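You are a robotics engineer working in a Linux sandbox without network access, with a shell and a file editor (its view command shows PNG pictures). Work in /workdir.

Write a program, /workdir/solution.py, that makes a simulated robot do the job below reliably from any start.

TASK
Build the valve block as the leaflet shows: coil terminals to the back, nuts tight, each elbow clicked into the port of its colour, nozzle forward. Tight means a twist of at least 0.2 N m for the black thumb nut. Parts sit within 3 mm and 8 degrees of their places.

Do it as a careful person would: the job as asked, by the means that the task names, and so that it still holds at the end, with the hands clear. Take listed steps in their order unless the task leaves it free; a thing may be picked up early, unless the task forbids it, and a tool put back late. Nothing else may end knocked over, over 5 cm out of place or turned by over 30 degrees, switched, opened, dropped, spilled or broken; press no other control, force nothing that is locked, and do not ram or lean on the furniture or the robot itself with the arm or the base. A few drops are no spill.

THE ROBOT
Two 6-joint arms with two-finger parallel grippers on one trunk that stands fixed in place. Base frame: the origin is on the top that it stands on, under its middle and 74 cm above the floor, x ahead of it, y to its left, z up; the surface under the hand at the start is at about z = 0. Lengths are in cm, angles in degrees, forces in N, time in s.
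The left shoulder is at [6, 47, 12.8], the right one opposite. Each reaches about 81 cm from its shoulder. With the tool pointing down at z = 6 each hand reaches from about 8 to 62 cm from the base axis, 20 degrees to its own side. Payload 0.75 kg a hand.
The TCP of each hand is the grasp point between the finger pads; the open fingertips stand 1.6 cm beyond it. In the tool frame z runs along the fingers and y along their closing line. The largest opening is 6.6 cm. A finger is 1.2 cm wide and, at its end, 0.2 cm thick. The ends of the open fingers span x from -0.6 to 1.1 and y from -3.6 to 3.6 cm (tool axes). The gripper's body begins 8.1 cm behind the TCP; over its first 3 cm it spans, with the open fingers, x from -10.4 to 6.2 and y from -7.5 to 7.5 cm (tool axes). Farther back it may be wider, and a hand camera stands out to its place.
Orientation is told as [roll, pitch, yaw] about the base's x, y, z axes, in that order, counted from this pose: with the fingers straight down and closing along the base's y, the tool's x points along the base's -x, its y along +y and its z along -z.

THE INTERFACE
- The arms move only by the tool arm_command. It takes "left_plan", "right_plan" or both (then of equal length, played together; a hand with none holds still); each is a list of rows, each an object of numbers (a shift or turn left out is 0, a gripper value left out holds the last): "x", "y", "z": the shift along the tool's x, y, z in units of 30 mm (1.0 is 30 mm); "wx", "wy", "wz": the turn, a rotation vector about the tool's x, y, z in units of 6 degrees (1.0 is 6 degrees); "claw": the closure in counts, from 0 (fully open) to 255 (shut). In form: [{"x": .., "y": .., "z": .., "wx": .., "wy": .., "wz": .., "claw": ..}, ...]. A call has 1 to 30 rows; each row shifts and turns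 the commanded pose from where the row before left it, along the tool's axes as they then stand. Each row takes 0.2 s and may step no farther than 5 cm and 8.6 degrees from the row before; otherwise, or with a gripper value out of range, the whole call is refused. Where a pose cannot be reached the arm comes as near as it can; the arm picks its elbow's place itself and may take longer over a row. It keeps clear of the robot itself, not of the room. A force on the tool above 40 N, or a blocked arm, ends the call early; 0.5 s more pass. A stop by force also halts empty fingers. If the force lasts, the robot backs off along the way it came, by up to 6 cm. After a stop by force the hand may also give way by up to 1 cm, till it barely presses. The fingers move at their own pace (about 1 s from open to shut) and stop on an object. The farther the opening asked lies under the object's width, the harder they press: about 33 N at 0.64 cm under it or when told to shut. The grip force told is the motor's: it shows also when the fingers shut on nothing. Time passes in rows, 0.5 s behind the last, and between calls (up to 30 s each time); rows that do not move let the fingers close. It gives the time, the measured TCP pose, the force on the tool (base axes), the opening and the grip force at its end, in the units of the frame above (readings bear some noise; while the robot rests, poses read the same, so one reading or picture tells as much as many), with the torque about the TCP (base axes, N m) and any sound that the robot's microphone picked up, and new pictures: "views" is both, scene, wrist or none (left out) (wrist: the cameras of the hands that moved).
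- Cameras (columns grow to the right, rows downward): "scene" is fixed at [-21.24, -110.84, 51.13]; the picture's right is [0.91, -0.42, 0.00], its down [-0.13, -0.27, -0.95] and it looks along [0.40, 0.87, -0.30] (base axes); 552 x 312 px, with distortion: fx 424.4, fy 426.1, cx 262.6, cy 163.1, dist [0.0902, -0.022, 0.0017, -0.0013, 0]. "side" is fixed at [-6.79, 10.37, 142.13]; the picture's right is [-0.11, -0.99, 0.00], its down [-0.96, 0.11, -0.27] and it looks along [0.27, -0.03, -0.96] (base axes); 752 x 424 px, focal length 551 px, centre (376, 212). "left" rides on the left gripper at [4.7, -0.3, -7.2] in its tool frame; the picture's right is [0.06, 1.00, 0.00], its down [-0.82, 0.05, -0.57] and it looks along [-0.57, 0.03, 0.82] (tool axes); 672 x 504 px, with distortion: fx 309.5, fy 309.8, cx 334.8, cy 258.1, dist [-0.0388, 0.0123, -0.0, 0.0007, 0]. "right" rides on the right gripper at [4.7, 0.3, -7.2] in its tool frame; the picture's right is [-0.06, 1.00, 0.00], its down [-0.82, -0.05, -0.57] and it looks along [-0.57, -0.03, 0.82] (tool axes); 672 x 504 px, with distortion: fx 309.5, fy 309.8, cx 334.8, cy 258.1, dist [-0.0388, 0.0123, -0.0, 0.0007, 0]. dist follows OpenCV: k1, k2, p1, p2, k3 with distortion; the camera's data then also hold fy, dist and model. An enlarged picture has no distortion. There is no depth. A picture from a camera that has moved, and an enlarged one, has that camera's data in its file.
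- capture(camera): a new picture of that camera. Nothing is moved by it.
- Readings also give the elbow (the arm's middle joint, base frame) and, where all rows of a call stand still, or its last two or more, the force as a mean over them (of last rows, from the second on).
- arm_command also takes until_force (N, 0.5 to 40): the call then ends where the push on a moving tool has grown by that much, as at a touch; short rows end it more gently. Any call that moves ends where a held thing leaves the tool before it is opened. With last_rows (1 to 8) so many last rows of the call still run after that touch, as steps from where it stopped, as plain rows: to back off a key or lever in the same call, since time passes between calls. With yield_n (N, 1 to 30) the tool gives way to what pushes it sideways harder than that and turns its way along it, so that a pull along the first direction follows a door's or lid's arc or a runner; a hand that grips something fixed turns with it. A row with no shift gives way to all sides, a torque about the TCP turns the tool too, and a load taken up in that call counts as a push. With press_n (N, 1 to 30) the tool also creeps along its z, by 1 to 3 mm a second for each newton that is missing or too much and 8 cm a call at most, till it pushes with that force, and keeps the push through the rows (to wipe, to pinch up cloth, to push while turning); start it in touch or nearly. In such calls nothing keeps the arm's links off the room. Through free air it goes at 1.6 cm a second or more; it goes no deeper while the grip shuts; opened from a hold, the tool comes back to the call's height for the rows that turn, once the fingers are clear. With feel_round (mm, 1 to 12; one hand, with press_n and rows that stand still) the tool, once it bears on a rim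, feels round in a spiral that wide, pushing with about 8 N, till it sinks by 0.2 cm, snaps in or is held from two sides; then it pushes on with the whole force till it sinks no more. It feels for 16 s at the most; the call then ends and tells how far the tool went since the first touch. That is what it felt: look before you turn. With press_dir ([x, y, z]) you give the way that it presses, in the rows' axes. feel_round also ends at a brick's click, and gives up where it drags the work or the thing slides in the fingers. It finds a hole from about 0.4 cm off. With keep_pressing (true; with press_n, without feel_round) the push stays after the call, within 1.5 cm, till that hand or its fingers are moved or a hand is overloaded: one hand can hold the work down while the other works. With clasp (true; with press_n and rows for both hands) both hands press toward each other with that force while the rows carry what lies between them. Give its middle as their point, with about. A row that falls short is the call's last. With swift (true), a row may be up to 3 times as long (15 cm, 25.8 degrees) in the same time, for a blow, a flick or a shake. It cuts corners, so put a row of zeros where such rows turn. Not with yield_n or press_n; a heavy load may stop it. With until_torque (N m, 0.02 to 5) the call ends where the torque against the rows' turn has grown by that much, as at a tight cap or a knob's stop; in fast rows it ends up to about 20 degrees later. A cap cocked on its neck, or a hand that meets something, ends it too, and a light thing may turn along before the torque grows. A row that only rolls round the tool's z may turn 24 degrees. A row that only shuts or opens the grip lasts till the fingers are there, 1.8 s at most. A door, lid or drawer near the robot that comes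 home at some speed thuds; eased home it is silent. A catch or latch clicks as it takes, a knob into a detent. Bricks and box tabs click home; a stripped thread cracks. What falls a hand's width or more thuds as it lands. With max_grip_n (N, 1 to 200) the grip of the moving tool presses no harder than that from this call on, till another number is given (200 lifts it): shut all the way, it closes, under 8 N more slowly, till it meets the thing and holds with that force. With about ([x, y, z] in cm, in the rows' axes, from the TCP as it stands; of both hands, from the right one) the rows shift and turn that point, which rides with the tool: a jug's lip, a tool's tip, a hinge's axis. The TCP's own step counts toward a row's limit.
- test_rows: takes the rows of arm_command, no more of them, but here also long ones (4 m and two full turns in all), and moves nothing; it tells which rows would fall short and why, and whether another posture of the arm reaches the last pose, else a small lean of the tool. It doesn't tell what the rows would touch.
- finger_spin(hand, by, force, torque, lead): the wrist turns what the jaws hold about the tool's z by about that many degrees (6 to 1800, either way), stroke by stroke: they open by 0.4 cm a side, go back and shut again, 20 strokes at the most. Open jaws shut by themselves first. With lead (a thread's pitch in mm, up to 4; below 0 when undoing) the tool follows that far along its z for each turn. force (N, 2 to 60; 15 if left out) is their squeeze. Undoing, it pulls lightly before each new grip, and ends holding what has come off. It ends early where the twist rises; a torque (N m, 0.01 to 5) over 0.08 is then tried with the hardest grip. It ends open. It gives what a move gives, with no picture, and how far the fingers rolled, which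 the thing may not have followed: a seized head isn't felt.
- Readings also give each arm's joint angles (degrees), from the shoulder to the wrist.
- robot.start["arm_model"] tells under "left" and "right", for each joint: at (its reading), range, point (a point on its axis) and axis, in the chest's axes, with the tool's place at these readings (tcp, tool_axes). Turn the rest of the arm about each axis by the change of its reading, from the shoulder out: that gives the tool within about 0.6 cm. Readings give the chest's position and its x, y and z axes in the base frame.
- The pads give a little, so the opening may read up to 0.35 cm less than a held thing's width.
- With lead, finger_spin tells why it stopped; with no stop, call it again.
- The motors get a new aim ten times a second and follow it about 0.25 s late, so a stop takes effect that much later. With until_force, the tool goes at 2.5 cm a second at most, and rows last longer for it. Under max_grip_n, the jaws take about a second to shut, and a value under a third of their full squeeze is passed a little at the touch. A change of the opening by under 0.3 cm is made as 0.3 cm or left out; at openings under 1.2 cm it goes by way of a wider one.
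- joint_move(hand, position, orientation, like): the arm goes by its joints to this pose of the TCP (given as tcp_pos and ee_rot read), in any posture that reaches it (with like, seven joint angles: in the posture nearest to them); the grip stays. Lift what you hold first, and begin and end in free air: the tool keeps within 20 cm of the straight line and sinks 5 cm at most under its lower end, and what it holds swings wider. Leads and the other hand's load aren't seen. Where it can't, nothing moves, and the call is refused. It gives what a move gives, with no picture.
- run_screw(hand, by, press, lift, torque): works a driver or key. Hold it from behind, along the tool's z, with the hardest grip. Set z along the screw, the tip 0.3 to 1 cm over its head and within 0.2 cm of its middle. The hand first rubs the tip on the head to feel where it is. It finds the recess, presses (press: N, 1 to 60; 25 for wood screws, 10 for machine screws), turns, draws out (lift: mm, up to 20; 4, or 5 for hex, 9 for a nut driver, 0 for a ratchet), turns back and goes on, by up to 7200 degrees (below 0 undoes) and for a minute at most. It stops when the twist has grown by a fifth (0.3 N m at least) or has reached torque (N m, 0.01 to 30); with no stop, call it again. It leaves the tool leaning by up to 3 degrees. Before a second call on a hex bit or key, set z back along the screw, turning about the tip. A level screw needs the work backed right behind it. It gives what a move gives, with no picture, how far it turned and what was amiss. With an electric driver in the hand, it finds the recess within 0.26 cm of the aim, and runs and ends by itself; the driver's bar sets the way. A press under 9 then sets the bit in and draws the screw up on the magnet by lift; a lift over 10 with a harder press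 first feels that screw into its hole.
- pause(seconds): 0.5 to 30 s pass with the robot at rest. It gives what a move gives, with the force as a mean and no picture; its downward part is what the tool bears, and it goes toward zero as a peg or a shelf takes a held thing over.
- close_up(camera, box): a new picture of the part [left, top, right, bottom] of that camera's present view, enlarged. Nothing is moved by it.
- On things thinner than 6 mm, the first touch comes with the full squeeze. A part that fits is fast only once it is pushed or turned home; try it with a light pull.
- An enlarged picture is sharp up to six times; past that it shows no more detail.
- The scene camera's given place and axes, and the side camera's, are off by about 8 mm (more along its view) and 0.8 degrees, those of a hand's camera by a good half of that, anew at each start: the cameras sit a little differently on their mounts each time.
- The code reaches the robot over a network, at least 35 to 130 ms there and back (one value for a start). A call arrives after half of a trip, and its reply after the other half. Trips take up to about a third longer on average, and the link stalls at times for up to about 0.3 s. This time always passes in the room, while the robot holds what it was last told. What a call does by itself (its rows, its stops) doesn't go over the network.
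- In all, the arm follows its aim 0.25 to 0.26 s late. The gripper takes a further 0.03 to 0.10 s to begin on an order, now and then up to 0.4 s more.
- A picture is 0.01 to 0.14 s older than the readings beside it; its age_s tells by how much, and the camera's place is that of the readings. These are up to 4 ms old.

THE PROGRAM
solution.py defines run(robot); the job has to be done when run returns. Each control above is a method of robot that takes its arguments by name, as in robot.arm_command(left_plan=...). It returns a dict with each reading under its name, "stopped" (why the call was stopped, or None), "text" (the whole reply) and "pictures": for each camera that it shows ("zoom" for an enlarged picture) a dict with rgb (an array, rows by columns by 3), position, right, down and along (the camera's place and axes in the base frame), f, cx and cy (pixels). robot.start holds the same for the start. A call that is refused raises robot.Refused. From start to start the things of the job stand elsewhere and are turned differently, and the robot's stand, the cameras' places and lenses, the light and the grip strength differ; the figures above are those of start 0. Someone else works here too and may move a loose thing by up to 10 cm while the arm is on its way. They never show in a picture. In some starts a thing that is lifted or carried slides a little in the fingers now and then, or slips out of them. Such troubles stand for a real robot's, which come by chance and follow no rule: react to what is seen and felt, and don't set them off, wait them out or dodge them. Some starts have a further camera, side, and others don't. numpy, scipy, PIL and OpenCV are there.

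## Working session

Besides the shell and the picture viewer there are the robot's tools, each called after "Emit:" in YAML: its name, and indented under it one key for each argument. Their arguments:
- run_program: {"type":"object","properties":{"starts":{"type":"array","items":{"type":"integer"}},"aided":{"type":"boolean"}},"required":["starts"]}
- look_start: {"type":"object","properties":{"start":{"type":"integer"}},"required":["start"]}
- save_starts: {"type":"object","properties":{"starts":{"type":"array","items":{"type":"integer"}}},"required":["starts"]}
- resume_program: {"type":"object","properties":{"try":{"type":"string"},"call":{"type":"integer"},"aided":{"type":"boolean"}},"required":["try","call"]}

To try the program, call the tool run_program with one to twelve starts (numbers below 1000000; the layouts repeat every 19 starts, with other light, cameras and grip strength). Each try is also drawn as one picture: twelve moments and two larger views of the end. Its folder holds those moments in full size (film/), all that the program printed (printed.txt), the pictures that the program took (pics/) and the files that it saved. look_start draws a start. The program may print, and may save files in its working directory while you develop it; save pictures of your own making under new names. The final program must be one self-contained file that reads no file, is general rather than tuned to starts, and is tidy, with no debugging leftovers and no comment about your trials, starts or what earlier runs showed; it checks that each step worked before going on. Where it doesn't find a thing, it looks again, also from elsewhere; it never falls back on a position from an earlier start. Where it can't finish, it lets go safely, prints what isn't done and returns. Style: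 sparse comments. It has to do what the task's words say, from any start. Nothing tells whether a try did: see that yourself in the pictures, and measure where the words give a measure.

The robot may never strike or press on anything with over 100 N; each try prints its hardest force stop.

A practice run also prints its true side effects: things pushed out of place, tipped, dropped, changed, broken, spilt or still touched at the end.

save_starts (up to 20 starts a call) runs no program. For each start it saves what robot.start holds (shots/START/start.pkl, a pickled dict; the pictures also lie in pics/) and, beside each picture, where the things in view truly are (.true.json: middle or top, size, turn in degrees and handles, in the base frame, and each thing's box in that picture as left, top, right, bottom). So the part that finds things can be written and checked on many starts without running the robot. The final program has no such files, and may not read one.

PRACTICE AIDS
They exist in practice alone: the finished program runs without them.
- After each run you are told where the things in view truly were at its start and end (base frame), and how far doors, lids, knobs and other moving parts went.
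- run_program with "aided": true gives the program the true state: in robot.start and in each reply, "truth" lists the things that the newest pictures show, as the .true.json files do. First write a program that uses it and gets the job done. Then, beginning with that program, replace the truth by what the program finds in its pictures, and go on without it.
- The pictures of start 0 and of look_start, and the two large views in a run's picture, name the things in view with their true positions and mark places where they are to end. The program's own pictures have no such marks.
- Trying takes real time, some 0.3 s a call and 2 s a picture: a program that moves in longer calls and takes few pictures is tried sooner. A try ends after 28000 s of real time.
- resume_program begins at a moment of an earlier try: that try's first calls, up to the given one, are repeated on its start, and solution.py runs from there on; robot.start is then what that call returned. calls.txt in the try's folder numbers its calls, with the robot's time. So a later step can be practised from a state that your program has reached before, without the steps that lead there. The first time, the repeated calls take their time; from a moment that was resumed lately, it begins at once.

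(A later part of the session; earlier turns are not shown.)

```bash
cd /workdir/dev; cat d_arm.py d2_ground.py
```

```text
# ---------------------------------------------------------------- the arms

class Arm:
    """One arm. Its pose is the true one: the readings corrected by what its camera has seen."""

    WAIST = -75.5, 63  # farther round, the arm would meet its own foot
    SLACK = np.array([0.3, 0.55, 0.4, 0.2, 0.25, 0.35])
    STIFFNESS = np.array([5, 5, 3, 1, 1, 1])  # N m a degree
    DOUBT = np.array([1, 0.4, 0.4, 2.5, 2.5, 2.5, 0.2, 0.2, 0.35, 0.35, 0.5, 0.5, 0.5, 0.5, 1.5, 0.4, 0.2, 0.1, 0.1, 0.2])

    def __init__(self, robot, side):
        self.robot, self.side, self.sign = robot, side, 1 if side == 'left' else -1
        self.chain = Chain(robot.start['arm_model'][side], robot.start['chest position'])
        self.limits = self.chain.limits + (5.0, -5.0)
        self.limits[0] = sorted(np.multiply(self.WAIST, self.sign))
        self.errors, self.lag = np.zeros(20), np.zeros(6)
        self.sightings, self.trail, self.load, self.tip = [], [], None, np.eye(4)
        self.take(robot.start)
        picture = robot.start['pictures'][side]
        self.told_mount = inv(self.chain.fk(self.q)) @ camera_pose(picture)
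        self.focal, self.size = picture['f'], np.array(picture['rgb'].shape[1::-1])

    def take(self, reply):
        R = Rotation.from_euler('xyz', reply[self.side + '_ee_rot'], degrees=True).as_matrix() @ DOWN
        self.q = self.chain.ik(frame(reply[self.side + '_tcp_pos'], R))[0]
        self.opening, self.reply = reply[self.side + '_opening'], reply
        self.force, self.torque = np.array(reply[self.side + '_force']), reply[self.side + '_moment'][2]

    def bias(self, q):
        elbow, wrist, _ = self.chain.points(q)
        out = rz(q[..., 0])[..., 0]
        levers = [((wrist - p) * out).sum(-1)[..., None] / 30 for p in (self.chain.shoulder, elbow)]
        return self.errors[:6] + sum(k * lever * u for k, lever, u in zip(self.errors[6:8], levers, np.eye(6)[1:]))

    @property
    def stand(self):
        return frame(self.chain.shoulder) @ twist(self.errors[14:]) @ frame(-self.chain.shoulder)

    @property
    def mount(self):
        return inv(self.tip) @ self.told_mount @ twist(self.errors[8:14])

    @property
    def pose(self):
        return self.locate(self.q)

    def locate(self, q):
        return self.stand @ self.chain.fk(q + self.bias(q)) @ self.tip

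    def joints(self, T):
        q, margin = self.chain.ik(inv(self.stand) @ T @ inv(self.tip))
        return q - self.bias(q), margin

    def strain(self, T):
        """What it costs the arm to take these poses; infinite where it can't."""
        q, margin = self.joints(T)
        room = np.minimum(q - self.limits[:, 0], self.limits[:, 1] - q).min(-1)
        cost = np.maximum(2.5 - margin, 0) + np.maximum(5 - room, 0) / 8 + np.maximum(35 - q[..., 4], 0) / 10
        cost += np.maximum(22 - norm((self.chain.points(q)[1] - self.chain.shoulder)[..., :2]), 0) / 2
        return np.where((margin > 0.5) & (room > 0) & (q[..., 4] > 15), cost + np.abs(q[..., 5]) / 200, np.inf)

    def calibrate(self, block, free):
        """Fits the joints' and the mount's errors, and the block's place if it is free, to the sightings."""
        home = self.chain.ik(tool(self.chain.shoulder + (35, 0, -5)))[0]  # here the tip is where it is read

        def misfit(x):
            self.errors = x[:20]
            place = block @ twist([x[20], x[21], 0, 0, 0, x[22]])
            cameras = self.locate(np.array([s[0] for s in self.sightings])) @ self.mount
            rows = np.ravel([w @ offset(place, C @ seen) for C, (_, seen, w) in zip(cameras, self.sightings)])
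            return np.r_[rows / (1 + (rows / 3) ** 2) ** 0.3, x[:20] / self.DOUBT, x[20:] * (0.2 if free else 1e3),
                         (self.locate(home) - self.chain.fk(home))[:3, 3] / 0.3]

        x = least_squares(misfit, np.r_[self.errors, 0, 0, 0], x_scale='jac', max_nfev=30).x
        misfit(x)
        return block @ twist([x[20], x[21], 0, 0, 0, x[22]])

    def sight_fingers(self, views):
        for view in views:
            view.pose, view.screens = self.mount, []
        fit = Fit(views, Shape(fingers(views[0].opening)), np.eye(4), [0.4] * 6, 0.6)
        if fit.score > 0.5:
            self.tip = self.tip @ frame(fit.pose[:3, 3])
        for view in views:
            self.register(view)

    def look(self, point=None, zoom=1.0):
        """A picture from the hand's camera, enlarged round a point if one is given."""
        if zoom <= 1:
            picture = self.robot.capture(camera=self.side)['pictures'][self.side]
        else:
            p, half = at(inv(self.pose @ self.mount), point), self.size / 2 / zoom
            middle = np.clip(p[:2] / p[2] * self.focal + self.size / 2, half, self.size - half)
            window = np.r_[middle - half, middle + half].round(1).tolist()
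            picture = self.robot.close_up(camera=self.side, box=window)['pictures']['zoom']
        view = View(picture)
        self.q = view.q = self.chain.ik(view.pose @ inv(self.told_mount))[0]
        view.arm, view.opening = self, self.opening
        return self.register(view)

    def register(self, view):
        view.hand = self.locate(view.q)
        view.pose = view.hand @ self.mount
        view.screens = [(view.hand, solid) for solid in fingers(view.opening) + finger_roots(view.opening)]
        return view

    def rows(self, path):
        poses = self.chain.fk(np.vstack([self.q + self.lag, path]))
        return [dict(zip(('x', 'y', 'z', 'wx', 'wy', 'wz'), (offset(A, B) / [3, 3, 3, 6, 6, 6]).tolist()))
                for A, B in zip(poses, poses[1:])]

    def play(self, path, opening=None, pressing=False, **options):
        """Runs through joint angles, a row each. The motors' aim stays beyond a touch only while pressing."""
        for i in range(0, len(path), 30):
            part = path[i:i + 30]
            rows = self.rows(part)
            if opening is not None:
                rows[0]['claw'] = float(np.clip(255 * (1 - opening / WIDE), 0, 255))
            self.take(self.robot.arm_command(**{self.side + '_plan': rows}, **options))
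            self.behind = part[-1] - self.q
            stopped = self.reply['stopped']
            self.lag = self.behind if pressing and not stopped else np.clip(self.behind, -self.SLACK, self.SLACK)
            if stopped:
                self.lag = np.zeros(6)
                return False
        return True

    def grip(self, opening):
        self.take(self.robot.arm_command(**{self.side + '_plan': [{'claw': 255 * max(1 - opening / WIDE, 0.0)}]}))

    @property
    def holding(self):
        squeezing = self.reply[self.side + '_grip_force'] > 5
        return self.load is not None and self.opening > 0.6 * self.load.width and squeezing

    def check_grip(self):
        if not self.holding:
            raise Trouble('the %s slipped out of the fingers' % self.load.kind.name)

    def release(self):
        self.grip(self.load.width + 0.4)
        self.load = None
        self.move(self.pose @ BACK)

    def roll(self, angle, step, **options):
        """Turns the hand about its own axis; false if that was stopped."""
        n = int(abs(angle) / step) + 1
        self.take(self.robot.arm_command(**{self.side + '_plan': [{'wz': float(angle / n / 6)}] * n}, **options))
        self.lag[5] = np.sign(angle) * self.SLACK[5]
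        if self.reply['stopped']:
            self.lag = np.zeros(6)
        return not self.reply['stopped']

    def wrist_step(self, point, shift):
        """The turns of the wrist joints, which have the least friction, that shift a point in x, y and yaw."""
        J = np.array([drift(self.pose, T, point) for T in self.locate(self.q + 0.01 * np.eye(6)[3:])]) / 0.01
        return np.r_[0, 0, 0, np.linalg.solve(J @ J.T + 0.003 * np.eye(3), J @ shift)]

    @property
    def levers(self):
        """How far the tool shifts for a degree of each joint."""
        return (self.chain.fk(self.q + 0.01 * np.eye(6)) - self.chain.fk(self.q))[:, :3, 3] / 0.01

    @property
    def give(self):
        """How far the aim has to go down for a newton more."""
        return 0.3 * np.sum(self.levers[:, 2] ** 2 / self.STIFFNESS)

    def push(self, force):
        """Sets the motors' aim so that the tool presses down with this force, and hardly sideways."""
        d = np.degrees(self.levers / 100) @ ((self.force - (0, 0, force)) * (0.5, 0.5, 0.9)) / self.STIFFNESS
        return self.play(self.q + self.lag + np.linspace(0, 1, 4)[1:, None] * d, pressing=True)

    def nudge(self, goal, point, down):
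        """Lowers the aim and steers a point of the tool over its place."""
        d = self.joints(raised(self.pose, -down))[0] - self.q + self.wrist_step(point, 0.7 * drift(self.pose, goal, point))
        if abs(d[5]) > 0.05 and np.sign(d[5]) * self.lag[5] < 0.2:
            self.lag[5] += 0.3 * np.sign(d[5])
        return self.play(self.q + self.lag + np.linspace(0, 1, 4)[1:, None] * d, pressing=True)

    def stir(self, point, radius, yaw):
        """Rubs a point of the tool round in a spiral, out and back, and rocks the tool about the upright."""
        t = np.linspace(0, 1, 25)[1:]
        shifts = np.sin(np.pi * t)[:, None] * np.c_[radius * rz(1080 * t)[:, :2, 0], yaw * np.sin(8 * np.pi * t)]
        return self.play(self.q + self.lag + [self.wrist_step(point, shift) for shift in shifts], pressing=True)

    def timed(self, path, speed=1.0):
        """The joint angles of a path at even times, starting and ending gently."""
        poses = self.chain.fk(path)
        steps = [offset(A, B) for A, B in zip(poses, poses[1:])]
        rows = np.r_[0, np.cumsum([max(norm(d[:3]) / 4, norm(d[3:]) / 7.5, 1e-6) for d in steps])]
        t = np.linspace(0, 1, int(1.6 * rows[-1] / speed) + 3)[1:]
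        return np.stack([np.interp((3 - 2 * t) * t * t * rows[-1], rows, q) for q in path.T], 1)

    def straight(self, A, B):
        return self.joints(np.array([between(A, B, t) for t in np.linspace(0, 1, 7)]))[0]

    def follow(self, legs, speed=1.0, **options):
        path = np.vstack([self.timed(leg, speed) for leg in legs] + [legs[-1][-1]])
        drive = np.clip(np.diff(np.vstack([self.q, path]), axis=0) * 1e3, -1, 1)
        for i in range(1, len(drive)):
            drive[i] += drive[i - 1] * (1 - np.abs(drive[i]))
        return self.play(path + drive * self.SLACK, **options)

    def move(self, goal, speed=0.6, **options):
        return self.follow([self.straight(self.pose, goal)], speed, **options)

    def within_reach(self, T):
        inward = np.r_[self.chain.shoulder[:2] - T[:2, 3], 0]
        options = frame(np.arange(30)[:, None] * inward / norm(inward)) @ T
        return options[np.argmax(self.joints(options)[1] > 0.7)] if self.joints(T)[1] < 0.4 else T

    def route(self, goal, ground, opening, then=()):
        """A way up, across and down, as low as the ground allows; None if the robot itself is in the way."""
        wide, load = max(self.opening, opening or 0), self.load and at(self.load.hold, self.load.kind.points)
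        for height in np.arange(min(self.pose[2, 3], goal[2, 3]), 36, 1.5):
            up, over = (self.within_reach(raised(T, max(height - T[2, 3], 0))) for T in (self.pose, goal))
            across = np.linspace(self.joints(up)[0], self.joints(over)[0], 50)
            if ground.free(self.locate(across), wide, load).all():
                legs = [self.straight(self.pose, up), across, self.straight(over, goal)]
                path = np.vstack([across[::7], legs[2][-1]] + [self.joints(T)[0] for T in then])
                if 'would fall short:' not in self.robot.test_rows(**{self.side + '_plan': self.rows(path)})['text']:
                    return [leg for leg in legs if np.ptp(leg, axis=0).max() > 0.3] or [across]
                return None

    def travel(self, goal, ground, opening=None, then=()):
        """Goes to a pose, if it can, and if it can go on from there to the poses in `then`."""
        legs = self.route(goal, ground, opening, then)
        if legs is None:
            return False
        arrived = self.follow(legs, opening=opening)
        miss = offset(self.pose, goal)
        if not arrived or norm(miss[:3]) > 1.5 or norm(miss[3:]) > 5:
            raise Trouble('the %s arm did not get to its pose: %s' % (self.side, self.reply['stopped']))
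        return True

    def settle(self, goal, across=0.06, up=0.15, turned=0.7, tries=6, point=(0, 0, 0)):
        """Brings a point of the tool to its place with the fewest joints, each driven past its friction."""
        scale = np.array([across, across, up, turned, turned, turned])
        tip = frame(point)

        def error(T):
            return np.r_[(goal @ tip - T @ tip)[:3, 3], rotvec(goal[:3, :3] @ T[:3, :3].T)] / scale

        for _ in range(tries):
            now = error(self.pose)
            if norm(now[:2]) < 1 and np.abs(now[2:]).max() < 1 or norm(self.force) > 12:
                return
            J = np.array([now - error(T) for T in self.locate(self.q + 0.01 * np.eye(6))]).T / 0.01
            choices = []
            for used in np.array(list(itertools.product((1, 0), repeat=6))[:-1]):
                d = np.linalg.lstsq(J * used, now, rcond=None)[0] * used
                choices.append((np.sum((J @ d - now) ** 2) + 0.01 * np.sum((J * used) ** 2), d))
            d = min(choices, key=lambda choice: choice[0])[1]
            d /= max(np.abs(d).sum() / 4, 1)
            self.play(np.tile(self.q + np.where(d != 0, d + np.sign(d) * self.SLACK, 0.6 * self.lag), (2, 1)))


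class Ground:
    """How high things stand over the bench, on grids that widen them by a tight, a fair and a roomy margin."""

    CELL, CORNER, SIZE, MARGINS = 0.125, np.array([-25, -75]), (880, 1200), (0.05, 0.45, 1.2)

    def __init__(self, obstacles, floor=0.0):
        self.maps = [np.full(self.SIZE, floor, np.float32) for _ in self.MARGINS]
        for outline, top in sorted(obstacles, key=lambda obstacle: obstacle[1]):
            rim = [self.cells(outline)[:, ::-1].astype(np.int32)]
            for heights, margin in zip(self.maps, self.MARGINS):
                cv2.fillPoly(heights, rim, max(float(top), floor))
                cv2.polylines(heights, rim, True, max(float(top), floor), int(2 * margin / self.CELL) + 1)

    @classmethod
    def cells(cls, P):
        return np.clip((P[..., :2] - cls.CORNER) / cls.CELL + 0.5, 0, np.array(cls.SIZE) - 1).astype(int)

    def height(self, level, P):
        i = self.cells(P)
        return self.maps[level][i[..., 0], i[..., 1]]

    def gap(self, level, poses, P):
        """The least height of the points over the ground, in each of the poses."""
        P = P @ np.swapaxes(poses[:, :3, :3], 1, 2) + poses[:, None, :3, 3]
        return (P[..., 2] - self.height(level, P)).min(1)

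    def free(self, poses, opening, load=None):
        """In which poses the hand has the room that it needs on its way."""
        points = np.vstack(hand_points(opening) + (() if load is None else (load,)))
        return self.gap(2, poses, points) > 0.8

    def cramp(self, poses, opening):
        """What it costs the hand to work in these poses; infinite where it would touch something."""
        tips, body = hand_points(opening)
        tight, fair, roomy = (self.gap(level, poses, tips) for level in range(3))
        near, far = (self.gap(level, poses, body) for level in (1, 2))
        cost = np.clip(0.25 - tight, 0, 1) * 4 + 1.5 * (fair < -0.1) + 0.5 * (roomy < -0.1) + np.clip(2 - far, 0, 2)
        return np.where((tight > -0.05) & (near > 0.5), cost, np.inf)


def outlines(T, solids):
    placed = [at(T, solid.points) for solid in solids]
    return [(cv2.convexHull(np.float32(P[:, :2]))[:, 0], P[:, 2].max()) for P in placed]
```

```bash
cd /workdir/dev; cat f_bench.py g_plan.py
```

```text
class Thing:
    def __init__(self, kind, pose, score=1.0, guesses=(), sure=False):
        self.kind, self.pose, self.score, self.guesses, self.sure = kind, pose, score, list(guesses), sure

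    @property
    def middle(self):
        return at(self.pose, self.kind.middle)

    def covers(self, point):
        rim = cv2.convexHull(np.float32(at(self.pose, self.kind.points)[:, :2]))
        return cv2.pointPolygonTest(rim, (float(point[0]), float(point[1])), True) > -0.3


class Bench:
    """What stands where: the fixed things, the loose parts and the parts that are built in."""

    def __init__(self, shoulders):
        self.shoulders, self.block, self.loose, self.built, self.tumbled = shoulders, None, [], [], False

    def find_block(self, rings):
        for four in itertools.combinations(sorted(rings, key=lambda ring: -ring[1][1]), 4):
            colours, P = zip(*four)
            steps = np.diff(P, axis=0)
            if len(set(colours)) == 4 and np.abs(norm(steps) - 4).max() < 0.6 and np.ptp(steps, axis=0).max() < 0.5:
                R = rz(heading(steps.sum(0)) + 90)
                self.block = frame(np.mean(P, 0) - R @ (PORT_X, 0, TOP), R)
                self.ports, self.shape = colours, block_shape(colours)

    def sight_block(self, view):
        """Notes how the block lies before the camera, for the arm's calibration."""
        rings = find_rings(view)
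        if self.block is None:
            return self.find_block(rings)
        ports = {colour: (PORT_X, y, TOP) for colour, y in zip(self.ports, ROW) if colour != 'yellow'}
        rings = [(ports[c], view.pixels(p)) for c, p in rings if c in ports and norm(at(self.block, ports[c]) - p) < 5]
        if len(rings) > 1:
            (P, uv), spread = zip(*rings), np.array([3, 3, 1, 2, 2, 5])
            pose = self.block @ twist(least_squares(
                lambda d: np.r_[(view.pixels(at(self.block @ twist(d), P)) - uv).ravel(), d / spread], np.zeros(6)).x)
            fit = Fit([view], self.shape, pose, spread, 0.5, pose)
            if fit.score > 0.4:
                sureness = weighting(fit.info[:6, :6] / 4, [0.03] * 3 + [0.1] * 3)
                view.arm.sightings.append((view.q, inv(view.pose) @ fit.pose, sureness))

    def chart(self, views):
        """Finds the leaflet and the racks. Whatever else hides a wide piece of the mat counts as a box."""
        self.fixed = [(self.block, BLOCK_BULK + self.shape.solids), (np.eye(4), MAST)]
        self.fixed += [(frame(p * (1, 1, 0)), FEET) for p in self.shoulders]
        for view in views:
            view.label()
        bare = share(views, 'mat', 0) > 0.05
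        self.fixed.append((find_tent(bare, self.block), TENT))
        self.boxes, self.racks = [], []
        free = self.ground().height(1, GRID) < 0.5
        disc = cv2.getStructuringElement(cv2.MORPH_ELLIPSE, (33, 33))
        hidden = cv2.dilate(cv2.morphologyEx(np.uint8(~bare & free), cv2.MORPH_OPEN, disc), np.ones((9, 9)))
        self.mat, self.hidden = free & (hidden == 0) & (GRID[..., 0] > -3), hidden.copy()
        hidden[:int((12 - CORNER[0]) / CELL)] = 0
        rims = cv2.findContours(hidden, cv2.RETR_EXTERNAL, cv2.CHAIN_APPROX_SIMPLE)[0]
        self.boxes = [(CORNER + CELL * rim[:, 0, ::-1], 10) for rim in rims]
        self.screen(views)
        fits = [[Fit(nearest(views, rack.middle), shape, rack.pose, [0.5, 0.5, 0.1, 0.1, 0.1, 3], 0.6)
                 for shape in (ELBOW_RACK, PLUNGER_RACK)] for rack in self.search(views, [RACK], [])[:2]]
        fits.sort(key=lambda pair: pair[1].score - pair[0].score)
        self.racks = [pair[i].pose for i, pair in enumerate(fits)]

    def ground(self, without=None, floor=0.0):
        groups = self.fixed + [(T, RACK_BULK) for T in self.racks]
        groups += [(thing.pose, thing.kind.shape.solids) for thing in self.loose + self.built if thing is not without]
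        return Ground(self.boxes + [outline for group in groups for outline in outlines(*group)], floor)

    def screen(self, views):
        groups = self.fixed + [(thing.pose, thing.kind.shape.solids) for thing in self.built]
        for view in views:
            view.label([(T, solid) for T, solids in groups for solid in solids])
            for z in (0, 3, 6, 9):
                back = np.linalg.inv(view.homography((*CORNER, z), CELL))
                view.labels[cv2.warpPerspective(self.hidden, back, view.size, flags=EXACT, borderValue=int(z == 0)) > 0] = 0

    def bare(self, ground, spot, radius):
        disc = loop((*spot, 0), np.linspace(0, radius, 5).repeat(16), 80)
        cells = np.int32((disc[:, :2] - CORNER) / CELL)
        return ground.height(0, disc).max() == 0 and self.mat[tuple(cells.T)].all()

    def place(self, x, y, z, depth, R=np.eye(3), **options):
        return Place(self.block @ frame((x, y, z), R), (self.shape, self.block), depth, **options)

    def seats(self, kind):
        """The places where a part of this kind is still missing. The nuts may lean a little toward a far arm."""
        if kind is PLUNGER:
            seats = [self.place(TUBE_X, y, TOP + 1.4, 1.3, drop=1.3) for y in ROW]
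        elif kind is COIL:
            seats = [self.place(TUBE_X, y, TOP + 0.4, 2.3, drop=0.4) for y in ROW]
        elif kind is BAR:
            seats = [self.place(TUBE_X, 0, 5.9, 2.5, drop=0.1, lean=25)]
        elif kind is NUT:
            seats = [self.place(TUBE_X, y, NUT_START, 1, rot(lean * np.array([-0.8 * side, -0.6, 0])), drop=0.7, lean=8, cost=lean)
                     for y in STUDS for lean, side in ((0, 0), (3, 1), (3, -1), (5, 1), (5, -1))]
        else:
            seats = [self.place(PORT_X, ROW[self.ports.index(kind.name.split()[0])], TOP, 1.4)]
        for seat in seats:
            seat.final = True
        taken = [thing.pose[:2, 3] for thing in self.built if thing.kind is kind]
        return [seat for seat in seats if all(norm(seat.pose[:2, 3] - p) > 1 for p in taken)]

    def holes(self, kind):
        """Where an elbow can stand: in its rack or, if the arms share no other place, loosely in another port."""
        holes = [Place(frame(hole, rz(yaw)), (ELBOW_RACK, rack), 1.3, cost=2)
                 for rack in self.racks[:1] for hole in at(rack, HOLES) for yaw in range(0, 360, 30)]
        return holes + [self.place(PORT_X, y, TOP + 0.4, 1, rz(yaw), cost=12) for y, colour in zip(ROW, self.ports)
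                        if kind is not ELBOWS[colour] for yaw in (-60, -30, 0, 30, 60)]

    def search(self, views, kinds, known, region=True):
        """The things of these kinds that the pictures show, the surest first."""
        found = []
        for kind, look in [(kind, look) for kind in kinds for look in kind.looks[:1 + self.tumbled]]:
            evidence = share(views, look.patches[-1][1], look.height) * (self.mat & region)
            sharp, blunt = (cv2.GaussianBlur(evidence, (0, 0), k * look.spread / CELL) for k in (1, 3))
            spots = [spot for spot in peaks(sharp - blunt, 0.05, look.radius)
                     if not any(thing.covers(spot) for thing in known)]
            for spot in spots[:2 * kind.count + 4]:
                options = match(look, spot, views, look.rests, 0.6 + look.spread * 0.6)
                for hole in at(self.racks[0], HOLES) if kind in ELBOWS.values() and self.racks else ():
                    if norm(hole[:2] - spot) < 2.5:
                        options += match(look, hole[:2], views, [(frame((0, 0, hole[2])), 0)], 0.4)
                if options:
                    options.sort(key=lambda option: -option[0])
                    found.append(Thing(kind, options[0][1], options[0][0], options))
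        kept = []
        for thing in sorted(found, key=lambda thing: -thing.score):
            rivals = [other for other in known + kept if other.covers(thing.middle)]
            if not rivals and thing.score > 0.45:
                kept.append(thing)
            elif rivals and rivals[0].kind is thing.kind:
                rivals[0].guesses = sorted(rivals[0].guesses + thing.guesses, key=lambda guess: -guess[0])
        return kept

    def update(self, views, centre=(0, 0), radius=200):
        """Brings the loose parts round a point up to date with the pictures."""
        self.screen(views)
        for view in views:
            racks = view.silhouette([(T, solid) for T in self.racks for solid in RACK_BULK])
            view.labels[racks & among(view.labels, 'dark wood')] = LABELS.index('mat')
        region = norm(GRID - centre[:2]) < radius + 2
        known = [thing for thing in self.loose if norm(thing.middle[:2] - centre[:2]) > radius
                 or not any(view.read(view.labels, at(thing.pose, thing.kind.points)).all() for view in views)]
        for kinds in [BAR], [COIL, NUT, *ELBOWS.values()], [PLUNGER]:
            known += self.search(views, kinds, known, region)
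        self.loose = known


# ---------------------------------------------------------------- choosing grasps

class Place:
    """A pose to let go of a part in. It lies `depth` down a hole or pin of the fixture, and then falls by `drop`."""

    def __init__(self, pose, fixture=None, depth=0.0, drop=0.0, lean=52, cost=0.0, final=False):
        self.pose, self.fixture, self.depth, self.drop = pose, fixture, depth, drop
        self.lean, self.cost, self.final = lean, cost, final


def column(things, name):
    return np.array([getattr(thing, name) for thing in things])


class Plan:
    """The cheapest way for a part to one of its seats, put down for new grasps where that helps."""

    def __init__(self, arms, bench, thing):
        self.arms, self.bench, self.thing, self.kind = arms, bench, thing, thing.kind
        self.ground, self.seats = bench.ground(thing), bench.seats(thing.kind)
        self.consider(self.seats, self.kind.grasps)
        if self.cost > 7:
            self.consider(self.seats + self.stops(), self.kind.grasps)
        if self.cost > 25:
            self.consider(self.places, self.kind.grasps + list(self.slanting()))

    def slanting(self):
        """Grasps for a part that lies awkwardly: they lean sideways, and stay high enough to clear the mat."""
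        for grasp, slant in itertools.product(self.kind.grasps, (0, 6, -6, 12, -12)):
            H = self.thing.pose @ grasp.hand @ frame(PAD, rx(slant)) @ frame(-PAD)
            lift = max(0.05 - at(H, hand_points(grasp.width + 1)[0])[:, 2].min(), 0) if H[2, 2] < -0.6 else np.inf
            if lift < 0.45:
                cost = grasp.cost + abs(slant) / 3 + 5 * lift
                yield Grasp(self.kind, inv(self.thing.pose) @ raised(H, lift), grasp.width, cost, square=False)

    def costs(self, places, grasps):
        """For each arm, place, twin pose of the part and grasp: what it costs to work there."""
        hands = (column(places, 'pose')[:, None] @ self.kind.twins)[:, :, None] @ column(grasps, 'hand')
        leans, finals, depths = (column(places, name)[:, None, None] for name in ('lean', 'final', 'depth'))
        tilt = np.degrees(np.arccos(np.clip(-hands[..., 2, 2], -1, 1)))
        allowed = (tilt < leans) & (column(grasps, 'square') | (depths == 0))
        openings = np.broadcast_to(column(grasps, 'width') + np.where(finals, 0.4, 1.0), tilt.shape)
        costs = np.full((len(self.arms),) + tilt.shape, np.inf)
        for opening in np.unique(openings[allowed]):
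            chosen = allowed & (openings == opening)
            H = hands[chosen]
            cost = np.array([np.max([arm.strain(T) for T in (H, H @ BACK, raised(H, 2))], 0) for arm in self.arms])
            for i in np.array_split(np.flatnonzero(np.isfinite(cost).any(0)), len(H) // 2000 + 1):
                cost[:, i] += np.maximum(self.ground.cramp(H[i], opening), self.ground.cramp(H[i] @ BACK, opening))
            costs[:, chosen] = cost + (tilt[chosen] / 25) ** 2
        return costs + finals * (1 + hands[..., 0, 0])

    def consider(self, places, grasps):
        takes = self.costs([Place(self.thing.pose)], grasps)[:, 0]
        square, finals = column(grasps, 'square'), column(places, 'final')
        useful = square | np.isfinite(takes).any((0, 1))
        self.places, self.choices = places, list(itertools.compress(grasps, useful))
        table = self.costs(places, self.choices).min(2) + column(self.choices, 'cost')
        self.values = np.where(finals, column(places, 'cost'), np.inf)
        for _ in range(4):
            onward = (table + self.values[:, None]).min(1, keepdims=True)
            self.values = np.where(finals, 0, (table + onward)[..., square[useful]].min((0, 2))) + column(places, 'cost')
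        self.totals = takes[..., useful] + onward

    @property
    def cost(self):
        return self.totals.min()

    def stops(self):
        """Bare spots of the mat, and holes, where the part can be put down on its way."""
        kind, spots = self.kind, []
        rests = [(rest, odd) for look in kind.looks[:1 + self.bench.tumbled] for rest, odd in look.rests[:3]]
        for spot in sorted(itertools.product(range(14, 46, 2), range(-36, 37, 2)), key=lambda p: abs(p[1])):
            if all(norm(np.subtract(spot, other)) > 7 for other in spots) and self.bench.bare(self.ground, spot, 3.5):
                spots.append(spot)
        stops = [Place(frame((*spot, 0), rz(yaw)) @ rest, cost=4 + 40 * odd) for spot in spots for rest, odd in rests
                 for yaw in range(0, 360 // len(kind.twins) if rest[2, 2] > 0.9 else 360, 30)]
        rim = np.vstack([kind.points, along(ConvexHull(kind.points).points, 1)[0]]) if kind is BAR else kind.points
        stops = [stop for stop in stops if self.ground.height(2, at(stop.pose, rim)).max() == 0]
        if kind in ELBOWS.values():
            others = [thing.middle for thing in self.bench.loose + self.bench.built if thing is not self.thing]
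            stops += [place for place in self.bench.holes(kind)
                      if all(norm(place.pose[:2, 3] - other[:2]) > 2.5 for other in others)]
        return stops

    def grasps(self):
        """The best grasps, in turn: the arm, the part's twin pose and the grasp."""
        totals = self.totals.copy()
        for _ in range(12):
            a, t, g = best = np.unravel_index(np.argmin(totals), totals.shape)
            if np.isfinite(totals[best]):
                totals[best] = np.inf
                yield self.arms[a], self.thing.pose @ self.kind.twins[t], self.choices[g]
        raise Trouble('no grasp brings the %s to its seat' % self.kind.name)

    def destinations(self, arm, seats=True):
        """The best places for the part as it lies in the hand, in turn, and its pose at each."""
        for wider in not seats, True:
            if wider:
                self.consider(self.seats + self.stops(), self.kind.grasps)
            costs = self.costs(self.places, [arm.load])[self.arms.index(arm), ..., 0] + self.values[:, None].clip(max=99)
            costs[column(self.places, 'final') & (not seats)] = np.inf
            for _ in range(8):
                i, t = best = np.unravel_index(np.argmin(costs), costs.shape)
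                if np.isfinite(costs[best]):
                    costs[best] = np.inf
                    yield self.places[i], self.places[i].pose @ self.kind.twins[t]
        raise Trouble('there is nowhere to put the %s' % self.kind.name)
```

```bash
cd /workdir/dev; cat h_job.py; cat off.py; cat t15.py; cat ../lg.sh ../mv.py
```

```text
# ---------------------------------------------------------------- the job

SURVEY = [(22, 14, 0, 0), (38, 22, 0, 0), (48, 38, 0, 0), (27, 40, 0, 0), (14, 30, 0, 15), (9, 16, -5, 25)]
ASPECTS = [(0, 0, 0, 20), (35, -15, 0, 17), (-40, 10, 15, 17), (-85, 0, 0, 19), (0, -25, -15, 16), (-20, -10, 30, 18)]
LOOKS = np.array([rz(yaw) @ ry(pitch) @ rx(roll) @ DOWN for yaw in range(-180, 180, 20)
                  for pitch in range(-30, 46, 15) for roll in range(-30, 31, 15)])


class Job:
    def __init__(self, robot):
        self.robot, self.arms = robot, [Arm(robot, 'left'), Arm(robot, 'right')]
        self.bench = Bench([arm.chain.shoulder for arm in self.arms])
        self.ground, self.tried = Ground([], 24), []

    def park(self, arm):
        goal = tool((24, 38 * arm.sign, 28))
        if norm((arm.pose - goal)[:3, 3]) > 4:
            arm.travel(goal, self.ground, WIDE)

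    def use(self, arm):
        self.park(self.arms[arm is self.arms[0]])
        return arm

    def survey(self):
        views = []
        for arm in self.arms:
            for x, y, yaw, pitch in SURVEY:
                self.use(arm).travel(tool((x, y * arm.sign, 28), yaw * arm.sign, pitch), self.ground, WIDE)
                views.append(arm.look())
        return views

    def calibrate(self, views):
        for view in views:
            self.bench.sight_block(view)
        for arm in self.arms:
            if arm.sightings:
                self.bench.block = arm.calibrate(self.bench.block, arm is self.arms[0])

    def circle_block(self, arm):
        """Looks at the block from several sides."""
        target = at(self.bench.block, (-1, 2 * arm.sign, TOP))
        sideways = rz(heading(target - arm.chain.shoulder))[:, 1]
        for yaw, pitch, roll, distance in ASPECTS:
            R = np.array([rot(-lean * sideways) @ rz(yaw * arm.sign) @ ry(k * pitch) @ rx(k * roll * arm.sign) @ DOWN
                          for k in (1, 0.6, 0.2) for lean in (0, 8, 16, 24)])
            poses = frame(target - R @ at(arm.mount, (0, -0.35 * distance, distance)), R)
            for pose in poses[np.isfinite(arm.strain(poses)) & self.ground.free(poses, WIDE)][:1]:
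                self.use(arm).travel(pose, self.ground, WIDE)
                yield arm.look()

    def prepare(self):
        """Finds the block, calibrates both arms on it and maps the bench."""
        for arm in self.arms:
            arm.move(arm.within_reach(raised(arm.pose, max(28 - arm.pose[2, 3], 0.1))))
        views = self.survey()
        for view in views:
            if self.bench.block is None:
                self.bench.find_block(find_rings(view))
        if self.bench.block is None:
            raise Trouble('the manifold is not in sight')
        self.calibrate(views)
        self.bench.chart([view.arm.register(view) for view in views])
        self.ground = self.bench.ground(floor=4)
        for arm in self.arms:
            for view in self.circle_block(arm):
                self.calibrate([view])
                views.append(view)
            arm.sight_fingers([view for view in views if view.arm is arm][2:5])
        self.bench.chart([view.arm.register(view) for view in views])
        self.bench.update(views)
        self.ground = self.bench.ground(floor=3)

    def view(self, point, distance=17):
        """A picture down on a point, from the arm that gets there best."""
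        options = []
        for arm in self.arms:
            ray = at(arm.mount, (0, -0.25 * distance, distance))
            poses = frame(point - LOOKS @ ray, LOOKS)
            slant = 1 + (LOOKS @ (ray - arm.mount[:3, 3]))[:, 2] / distance
            cost = arm.strain(poses) + 10 * slant + np.abs(arm.joints(poses)[0] - arm.q).max(1) / 150
            cost += 0.08 * (norm(point - arm.chain.shoulder) + np.where(self.ground.free(poses, WIDE), 0, np.inf))
            options += zip(cost, itertools.repeat(arm), poses)
        for cost, arm, pose in sorted(options, key=lambda option: option[0])[:60:3]:
            if np.isfinite(cost) and self.use(arm).travel(pose, self.ground, WIDE):
                return arm.look()
        raise Trouble('no view of the point %s' % point.round())

    def inspect(self, thing):
        """The part as a near look shows it, or None if it is not there."""
        self.bench.loose.remove(thing)
        view, kind = self.view(thing.middle), thing.kind
        self.bench.update([view], thing.middle, 6 + kind.radius)
        near = [other for other in self.bench.loose if other.kind is kind and norm(other.middle - thing.middle) < 3]
        if not near:
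            note('gone', kind.name, thing.middle); show(view)
            self.bench.update([self.view(thing.middle, 28)], thing.middle, 14)
            return None
        thing, tried = near[0], []
        view = view.arm.look(thing.middle, np.clip(11 / kind.radius, 1, 4))
        for score, guess in thing.guesses:
            if len(tried) < 5 and all(norm(offset(guess, other)[3:]) > 40 for _, other in tried):
                tried.append((score, guess))
        fits = [(score, Fit([view], kind.shape, guess, [0.5, 0.5, 0.1, 0.3, 0.3, 10], 0.4)) for score, guess in tried]
        _, best = max(fits, key=lambda pair: 2 * pair[0] + pair[1].score + kind.whiteness(view, pair[1].pose))
        note('inspect', kind.name, thing.middle, ' '.join('%.2f/%.2f/%.1f' % (s, f.score, kind.whiteness(view, f.pose)) for s, f in fits), best.moved); show(view, (kind.shape, best.pose))
        if best.score < 0.25:
            self.bench.loose.remove(thing)
            return None
        thing.pose = best.pose
        return thing

    def next_part(self, kind):
        def promise(thing):
            return thing.score - 0.2 * sum(norm(thing.middle - spot) < 2 for spot in self.tried)

        surveys = 0
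        for _ in range(10):
            things = [thing for thing in self.bench.loose if thing.kind is kind]
            if things:
                thing = max(things, key=promise)
                thing = thing if thing.sure else self.inspect(thing)
                if thing:
                    self.tried.append(thing.middle)
                    thing.sure = False
                    return thing
            elif surveys < 2:
                surveys, self.bench.tumbled = surveys + 1, True
                self.bench.update(self.survey())
        raise Trouble('no %s is in sight' % kind.name)

    def pick(self, plan):
        thing, kind = plan.thing, plan.kind
        for arm, pose, grasp in plan.grasps():
            goal = pose @ grasp.hand
            opening = min(grasp.width + np.array([1.8, 1.4, 1]), key=lambda w: plan.ground.cramp(goal[None], w)[0])
            if self.use(arm).travel(goal @ BACK, self.ground, opening, [goal]):
                break
        note('pick', arm.side, 'cost', plan.cost, 'tilt', np.degrees(np.arccos(-goal[2, 2])), 'width', grasp.width, opening, grasp.square)
        view = arm.look(at(pose, kind.middle), np.clip(6 / kind.radius, 1, 4))
        fit = Fit([view], kind.shape, pose, [0.4, 0.4, 0.1, 0.3, 0.3, 5], 0.6)
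        note('hover', fit.score, fit.moved); show(view, (kind.shape, fit.pose))
        if fit.score < 0.3:
            raise Trouble('the %s is not where it was' % kind.name)
        goal = fit.pose @ grasp.hand
        near = goal @ frame((0, 0, at(grasp.hold, kind.points)[:, 2].min().clip(0, TIP) - TIP - 0.3))
        arm.move(near)
        arm.settle(near, 0.15, 0.25, 1.5, 3, PAD)
        arm.move(goal, 0.3)
        arm.settle(goal, 0.2, 0.15, 1.5, 2, PAD)
        if arm.force[2] > 7:
            arm.push(3)
        miss = offset(goal, arm.pose)
        arm.grip(0)
        note('gripped', miss, arm.opening, grasp.width, arm.force)
        if arm.reply['stopped'] or not -0.4 < arm.opening - grasp.width < 0.2:
            arm.grip(opening)
            arm.move(arm.pose @ BACK)
            raise Trouble('the fingers did not get the %s' % kind.name)
        self.bench.loose.remove(thing)
        arm.load = Grasp(kind, grasp.hand @ twist(miss * (1, 0, 1, 0, 1, 0)), grasp.width, 0, grasp.square)
        arm.trail = [thing.middle]
        arm.move(arm.within_reach(raised(arm.pose, 3)))
        self.sight_load(arm)
        return arm

    def sight_load(self, arm):
        """Finds how the part lies between the fingers."""
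        arm.check_grip()
        kind, hold = arm.load.kind, arm.load.hold
        view = arm.look(at(arm.pose @ hold, kind.middle), np.clip(5 / kind.radius, 1, 4))
        pads, spread = view.hand @ frame(PAD), [0.3, 0.03, 0.2, 0.5 if arm.load.square else 4, 3, 0.5]
        fit = Fit([view], kind.shape, view.hand @ hold, spread, 0.3, pads)
        if fit.score < 0.5:
            slides = [pads @ frame((x, 0, z), ry(tilt)) @ frame(-PAD) @ hold
                      for x, z in ((0, 0), (0.5, 0.3), (-0.5, -0.3)) for tilt in (0, 12, -12, 25, -25)]
            best = max((Fit([view], kind.shape, T, spread, 0.3, pads) for T in slides), key=lambda fit: fit.score)
            note('slid?', fit.score, best.score, offset(pads, best.pose @ inv(hold) @ frame(PAD)))
            fit = best if best.score > fit.score + 0.1 else fit
        note('in hand', fit.score, fit.moved); show(view, (kind.shape, fit.pose))
        if fit.score > 0.25:
            arm.load.hand = inv(fit.pose) @ view.hand
        arm.trail = [at(arm.pose, PAD)]

    def sight_place(self, view, place, pose):
        """The pose for the part, as this picture shows the block or the rack."""
        if place.fixture is None:
            return pose
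        (shape, T), screens, load = place.fixture, view.screens, view.arm.load
        things = self.bench.built + self.bench.loose + ([Thing(load.kind, view.hand @ load.hold)] if load else [])
        view.screens = screens + [(thing.pose, solid) for thing in things for solid in thing.kind.shape.solids]
        fit = Fit([view], shape, T, [0.15, 0.15, 0.1, 0.3, 0.3, 0.5], 0.3, frame(pose[:3, 3]))
        view.screens = screens
        note('target', fit.score, fit.count, fit.moved); show(view, (shape, fit.pose))
        return fit.pose @ inv(T) @ pose if fit.score > 0.4 else pose

    def put(self, arm, plan, seats=True):
        load, kind = arm.load, plan.kind
        for place, pose in plan.destinations(arm, seats):
            if arm.travel(raised(pose, place.depth + 1.5) @ load.hand, self.ground, then=[pose @ load.hand]):
                break
        note('put', 'final' if place.final else 'stop', pose[:3, 3], place.depth, place.cost)
        self.sight_load(arm)
        self.placing = place, pose
        if place.depth:
            aim = self.thread(arm, place, pose)
        else:
            arm.move(pose @ load.hand)
        if place.final and kind is NUT:
            self.tighten(arm, aim)
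        elif place.final and kind in ELBOWS.values():
            self.click(arm)
        if place.depth:
            arm.push(2)
        arm.release()
        self.placing = None
        if not self.confirm(arm, kind, place, pose, True):
            raise Trouble('the %s is not where it was put' % kind.name)
        arm.trail = []

    def confirm(self, arm, kind, place, pose, finished):
        """Looks whether the part stands at a place, and notes it as built in or as loose."""
        for distance in None, 15:
            view = self.view(pose[:3, 3], distance) if distance else arm.look(at(pose, kind.middle), 1.5)
            aim = self.sight_place(view, place, pose)
            if kind is PLUNGER and place.final:
                view.screens = view.screens + [(aim @ frame((0, 0, -place.drop)), PLUNGER_SLEEVE)]
            fits = [Fit([view], kind.shape, raised(aim, dz), [0.1, 0.1, 0.3, 1, 1, 10], 0.4, frame(aim[:3, 3]))
                    for dz in {-place.drop, 0.4 * place.final}]
            fit = max(fits, key=lambda fit: fit.score)
            height = fit.pose[2, 3] - aim[2, 3] + place.drop
            note('left', fit.score, height, fit.moved, [round(f.score, 2) for f in fits]); show(view, (kind.shape, fit.pose))
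            if fit.score > 0.35:
                break
        else:
            return False
        home = height < 0.3 and (finished or kind in (PLUNGER, COIL, BAR))
        if place.final and (home or finished and kind is NUT):
            self.bench.built.append(Thing(kind, raised(pose, -place.drop)))
        else:
            self.bench.loose.append(Thing(kind, raised(pose, height * place.final - place.drop), sure=True))
        return True

    def thread(self, arm, place, pose):
        """Gets the part into its hole or onto its pin, with a new look for each try."""
        for _ in range(3):
            aim = self.sight_place(arm.look(), place, pose)
            if self.insert(arm, aim @ arm.load.hand, place.depth):
                return aim
            arm.push(0)
            arm.move(raised(pose, place.depth + 1.5) @ arm.load.hand, 0.3)
            self.sight_load(arm)
        raise Trouble('the %s does not go in' % arm.load.kind.name)

    def insert(self, arm, goal, depth):
        """Lowers the part into or onto its seat. Where it bears on the rim, it is rubbed round till it sinks."""
        def height():
            return at(arm.pose, point)[2] - at(goal, point)[2]

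        kind = arm.load.kind
        point = at(arm.load.hold, (0, 0, kind.points[:, 2].min()))
        arm.settle(raised(goal, height()), 0.3, 0.5, 1.5, 1, point)
        arm.move(raised(goal, depth + 0.7), 0.3)
        idle = np.clip(arm.force[2], -1, 4)
        arm.nudge(goal, point, height() - depth - 0.3)
        inside, stalls, log = False, 0, []
        for _ in range(30):
            start, push = height(), (12 if inside else 6) + stalls / 3
            arm.nudge(goal, point, np.clip((push + idle - arm.force[2]) * arm.give, -0.3, height() + 0.5))
            arm.check_grip()
            log.append('%d: %.1f %.1f %.2f %.1f F%.0f;' % (stalls, *drift(goal, arm.pose, point) * (10, 10, 1), (height() - depth) * 10, arm.force[2] - idle))
            bearing = arm.force[2] - idle > 0.6 * push
            if height() < (0.4 if bearing and kind in ELBOWS.values() else 0.2):
                note('INSERTED', *log, height())
                return True
            if not inside and height() < depth - 0.35:
                inside, goal = True, frame((*drift(goal, arm.pose, point)[:2], 0)) @ goal
            if bearing and height() > start - 0.2:
                stalls += 1
                if stalls > 6:
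                    break
                radius = 0.06 * stalls + 0.04
                arm.stir(point, radius, 6 * radius * (kind is BAR))
        note('STUCK', *log)
        return False

    def click(self, arm):
        for force in 14, 20, 25, 29, 32, 34, 35:
            arm.push(force)
            note('push', force, arm.force, arm.pose[:3, 3])
            if 'snap' in arm.reply['text'] or 'click' in arm.reply['text']:
                return
        note('TROUBLE', 'no click')

    def tighten(self, arm, seat):
        """Turns the nut down, stroke by stroke, till it withstands the torque twice."""
        def centre(tolerance):
            goal = seat @ tool((0, 0, NUT_GRIP + PAD[2] - NUT_START), heading(-(inv(seat) @ arm.pose)[:, 0]))
            arm.settle(goal, tolerance, tolerance, 2, 4, PAD)

        torque, bearing, (first, last) = 0.26, False, arm.limits[5]
        for _ in range(16):
            start = arm.q[5]
            arm.roll(*((115, 4) if bearing else (last - start, 12)), until_torque=torque)
            stopped = arm.reply['stopped'] or ''
            note('stroke', arm.q[5] - start, arm.torque, arm.opening, at(inv(seat), arm.pose[:3, 3]) - (0, 0, NUT_GRIP + PAD[2] - NUT_START), stopped[30:70])
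            if bearing and 'torque' in stopped and arm.q[5] - start < 45:
                return
            if stopped and 'torque' not in stopped:
                torque = max(torque - 0.025, 0.21)
            bearing = bool(stopped)
            arm.push(0)
            arm.grip(4)
            centre(0.4)
            arm.roll((0 if bearing else first) - arm.q[5], 23)
            centre(0.2)
            arm.grip(0)
        raise Trouble('the nut does not get tight')

    def advance(self, kind):
        """Takes a part to its seat, or to where it can be grasped better."""
        self.placing = None
        self.plan = Plan(self.arms, self.bench, self.next_part(kind))
        self.ground = self.bench.ground(floor=3)
        self.put(self.pick(self.plan), self.plan)

    def recover(self):
        """Puts down what a hand still holds, and looks for what it has lost."""
        for arm in self.arms:
            if arm.holding:
                try:
                    self.put(arm, self.plan, seats=False)
                except (Trouble, self.robot.Refused) as trouble:
                    note('TROUBLE', 'again', trouble)
            if arm.holding:
                arm.move(raised(arm.pose, 2 - arm.pose[2, 3]), 0.3, until_force=6)
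                arm.release()
            if arm.trail:
                kind, trail = self.plan.kind, arm.trail + [at(arm.pose, PAD)]
                if arm.load:
                    arm.release()
                arm.trail, self.bench.tumbled = [], True
                if self.placing and self.confirm(arm, kind, *self.placing, False):
                    continue
                for spot in np.linspace(trail[0], trail[-1], int(norm(trail[0] - trail[-1]) / 15 + 1.7)) * (1, 1, 0):
                    self.bench.update([self.view(spot, 26)], spot, 14)

    def build(self):
        for kinds in [PLUNGER], [COIL], [BAR], [NUT], list(ELBOWS.values()):
            tries = dict.fromkeys(kinds, 0)
            while missing := [kind for kind in kinds if self.bench.seats(kind)]:
                kind = min(missing, key=lambda kind: tries[kind] // 6)
                if tries[kind] > 8 + 2 * kind.count:
                    raise Trouble('gave up on the ' + kind.name)
                tries[kind] += 1
                checkpoint(self, kind.name)
                try:
                    self.advance(kind)
                except (Trouble, self.robot.Refused) as trouble:
                    note('TROUBLE', trouble)
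                    try:
                        self.recover()
                    except (Trouble, self.robot.Refused) as trouble:
                        note('TROUBLE', 'in recovery', trouble)
                self.ground = self.bench.ground(floor=3)
        for arm in self.arms:
            self.park(arm)


def run(robot):
    job = resumed(robot)
    if job is None:
        job = Job(robot)
        job.prepare()
    try:
        job.build()
    except Trouble as trouble:
        print('NOT DONE', trouble)
"""Offline helpers: load the code and recorded data."""
import glob, json, pickle, sys, os, time
def code(*extra):
    src = ''.join(open('/workdir/dev/' + f).read() for f in ('a_geo.py b_shape.py b2_things.py c_view.py d_arm.py d2_ground.py'.split() + list(extra) + ['dbg.py']))
    open('/tmp/joined.py', 'w').write(src)
    return compile(src, '/tmp/joined.py', 'exec')
def folder(s):
    return '/workdir/runs/%03d_start%d/' % (14 if s == 0 else 15 if s < 10 else 16, s)
def truth(s):
    T = {}
    for f in glob.glob('/workdir/shots/%d/pics/*.true.json' % s):
        for t in json.load(open(f))['things']:
            T[(t['name'], tuple(t['centre']))] = t
    return [T[k] for k in sorted(T)]
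class Fake:
    def __init__(self, s):
        self.start = pickle.load(open(folder(s) + 'spy.pkl', 'rb'))[2]
def logs(s):
    return pickle.load(open(folder(s) + 'log.pkl', 'rb'))
def note(*a): print('  #', *a)
def world(G, s, tags=('survey', 'cal', 'fingers')):
    C = pickle.load(open('/workdir/dev/cal.pkl', 'rb'))[s]
    job = G['Job'](Fake(s)); job.block = C['block']; job.ports = G['COLOURS']; arms = {a.side: a for a in job.arms}; job.views = []
    for a in job.arms: a.errors, a.tip = C['errors'][a.side]
    for l in logs(s):
        if l['tag'] in tags:
            v = G['View'](l['pic']); v.q, v.opening, v.arm, v.tag = l['q'], l['opening'], arms[l['side']], l['tag']; job.views.append(v.arm.register(v))
    return job
def views(G, run, upto=9999):
    f = open(glob.glob('/workdir/runs/%s*' % run)[0] + '/views.pkl', 'rb'); out = {}
    while True:
        try: l = pickle.load(f)
        except EOFError: return out
        if l["n"] > upto: return out
        if 'fits' in l: out[l['n']].fits = l['fits']; continue
        import cv2
        T = l['pose']; v = G['View'](dict(rgb=cv2.imdecode(l['jpg'], 1), f=l['f'], cx=l['centre'][0], cy=l['centre'][1], position=T[:3, 3], right=T[:3, 0], down=T[:3, 1], along=T[:3, 2]))
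        v.hand, v.opening, v.q, v.side = l['hand'], l['opening'], l['q'], l['side']
        v.screens = [(v.hand, s) for s in G['fingers'](v.opening) + G['finger_roots'](v.opening)]; out[l['n']] = v
def checkpoint_job(G, path):
    K = {k.name: k for k in [G['PLUNGER'], G['COIL'], G['BAR'], G['NUT'], G['RACK'], *G['ELBOWS'].values()]}
    class U(pickle.Unpickler):
        def persistent_load(s, i): return None if i in ('robot', 'ground', 'reply') else G[i[1:]] if i[0] == '.' else K[i]
    return U(open(path, 'rb')).load()
def survey(G, run, upto=None):
    """The job of a run after its survey, and the views of that survey."""
    d = glob.glob('/workdir/runs/%s*' % run)[0]
    n = min(int(os.path.basename(p)[2:-4]) for p in glob.glob(d + '/cp*.pkl'))
    job = checkpoint_job(G, d + '/cp%d.pkl' % n); arms = {a.side: a for a in job.arms}
    V = [v for k, v in views(G, run, n).items() if k <= n]
    for v in V: v.arm = arms[v.side]; v.arm.register(v)
    return job, V
ALL = ('c2_find.py', 'f_bench.py', 'g_plan.py', 'h_job.py')
from t12 import *
K={k.name:k for k in [PLUNGER,COIL,BAR,NUT,*ELBOWS.values()]}
def load(s):
    job=world(globals(),s,());f=pickle.load(open('found%d.pkl'%s,'rb'));b=bench(job)
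    b.fixed=[(b.block,BLOCK_BULK+b.shape.solids),(np.eye(4),MAST)]+[(frame(p*(1,1,0)),FEET) for p in b.shoulders]+[(f['tent'],TENT)]
    b.boxes,b.racks,b.mat=f['boxes'],f['racks'],f['mat']
    b.loose=[t for t in (Thing(K[n],P,c) for n,P,c in f['loose']) if (t.score>.62 and abs(t.middle[1])<52 or any(norm(t.middle[:2]-u['centre'][:2])<1.6 for u in truth(s)))]
    return job,b
if __name__=='__main__':
  for s in map(int,sys.argv[1:]):
    job,b=load(s);line='%d'%s;t0=time.time()
    for kinds in [PLUNGER],[COIL],[BAR],[NUT],list(ELBOWS.values()):
        todo=[t for k in kinds for t in b.loose if t.kind is k];fails=0
        while todo:
            th=todo.pop(0);kind=th.kind;seats=b.seats(kind)
            if not seats: continue
            p=Plan(job.arms,b,th);c=p.cost
            if np.isfinite(c):
                arm,P,g=next(p.grasps());arm.load=g;pl,_=next(p.destinations(arm));fails=0
                line+=' %s%.0f%s'%(kind.name.split()[-1][0],c,('' if pl.final else 'P' if pl.depth==1 else 'R' if pl.depth else '*')+'/'*(not g.square)+'L'*(pl.final and pl.cost>0))
                if pl.final: seats=[pl]
            elif fails<len(todo): todo.append(th);fails+=1;continue
            else: line+=' [%s %s]'%(kind.name,th.middle[:2].round())
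            b.loose.remove(th);b.built.append(Thing(kind,raised(seats[0].pose,-seats[0].drop)))
    print(line,'%.0fs'%(time.time()-t0),flush=True)
#!/bin/bash
# lg.sh run [pattern]
grep -E "${2:-#|press|finger_spin|click|stop}" /workdir/runs/$1*/spy.txt | sed -E "s/(left|right) joints allow a turn about the tool's z of: \[[^]]*\]//; s/arm_command //; s/advance>//; s/  +/ /g; s/'press_dir': \[[^]]*\],? ?//" | cut -c1-${3:-330}
import sys,glob
from PIL import Image,ImageDraw
d=glob.glob('/workdir/runs/%s*'%sys.argv[1])[0];cols=int(sys.argv[2]);w=int(sys.argv[3]);ims=[]
for n in sys.argv[4:]:
    im=Image.open('%s/v%03d.jpg'%(d,int(n))).convert('RGB');im=im.resize((w,w*3//4),Image.LANCZOS);ImageDraw.Draw(im).text((3,3),n,fill=(255,255,0));ims.append(im)
o=Image.new('RGB',(cols*w,-(-len(ims)//cols)*(w*3//4)))
for i,im in enumerate(ims):o.paste(im,(i%cols*w,i//cols*(w*3//4)))
o.save('/tmp/a.png')
```

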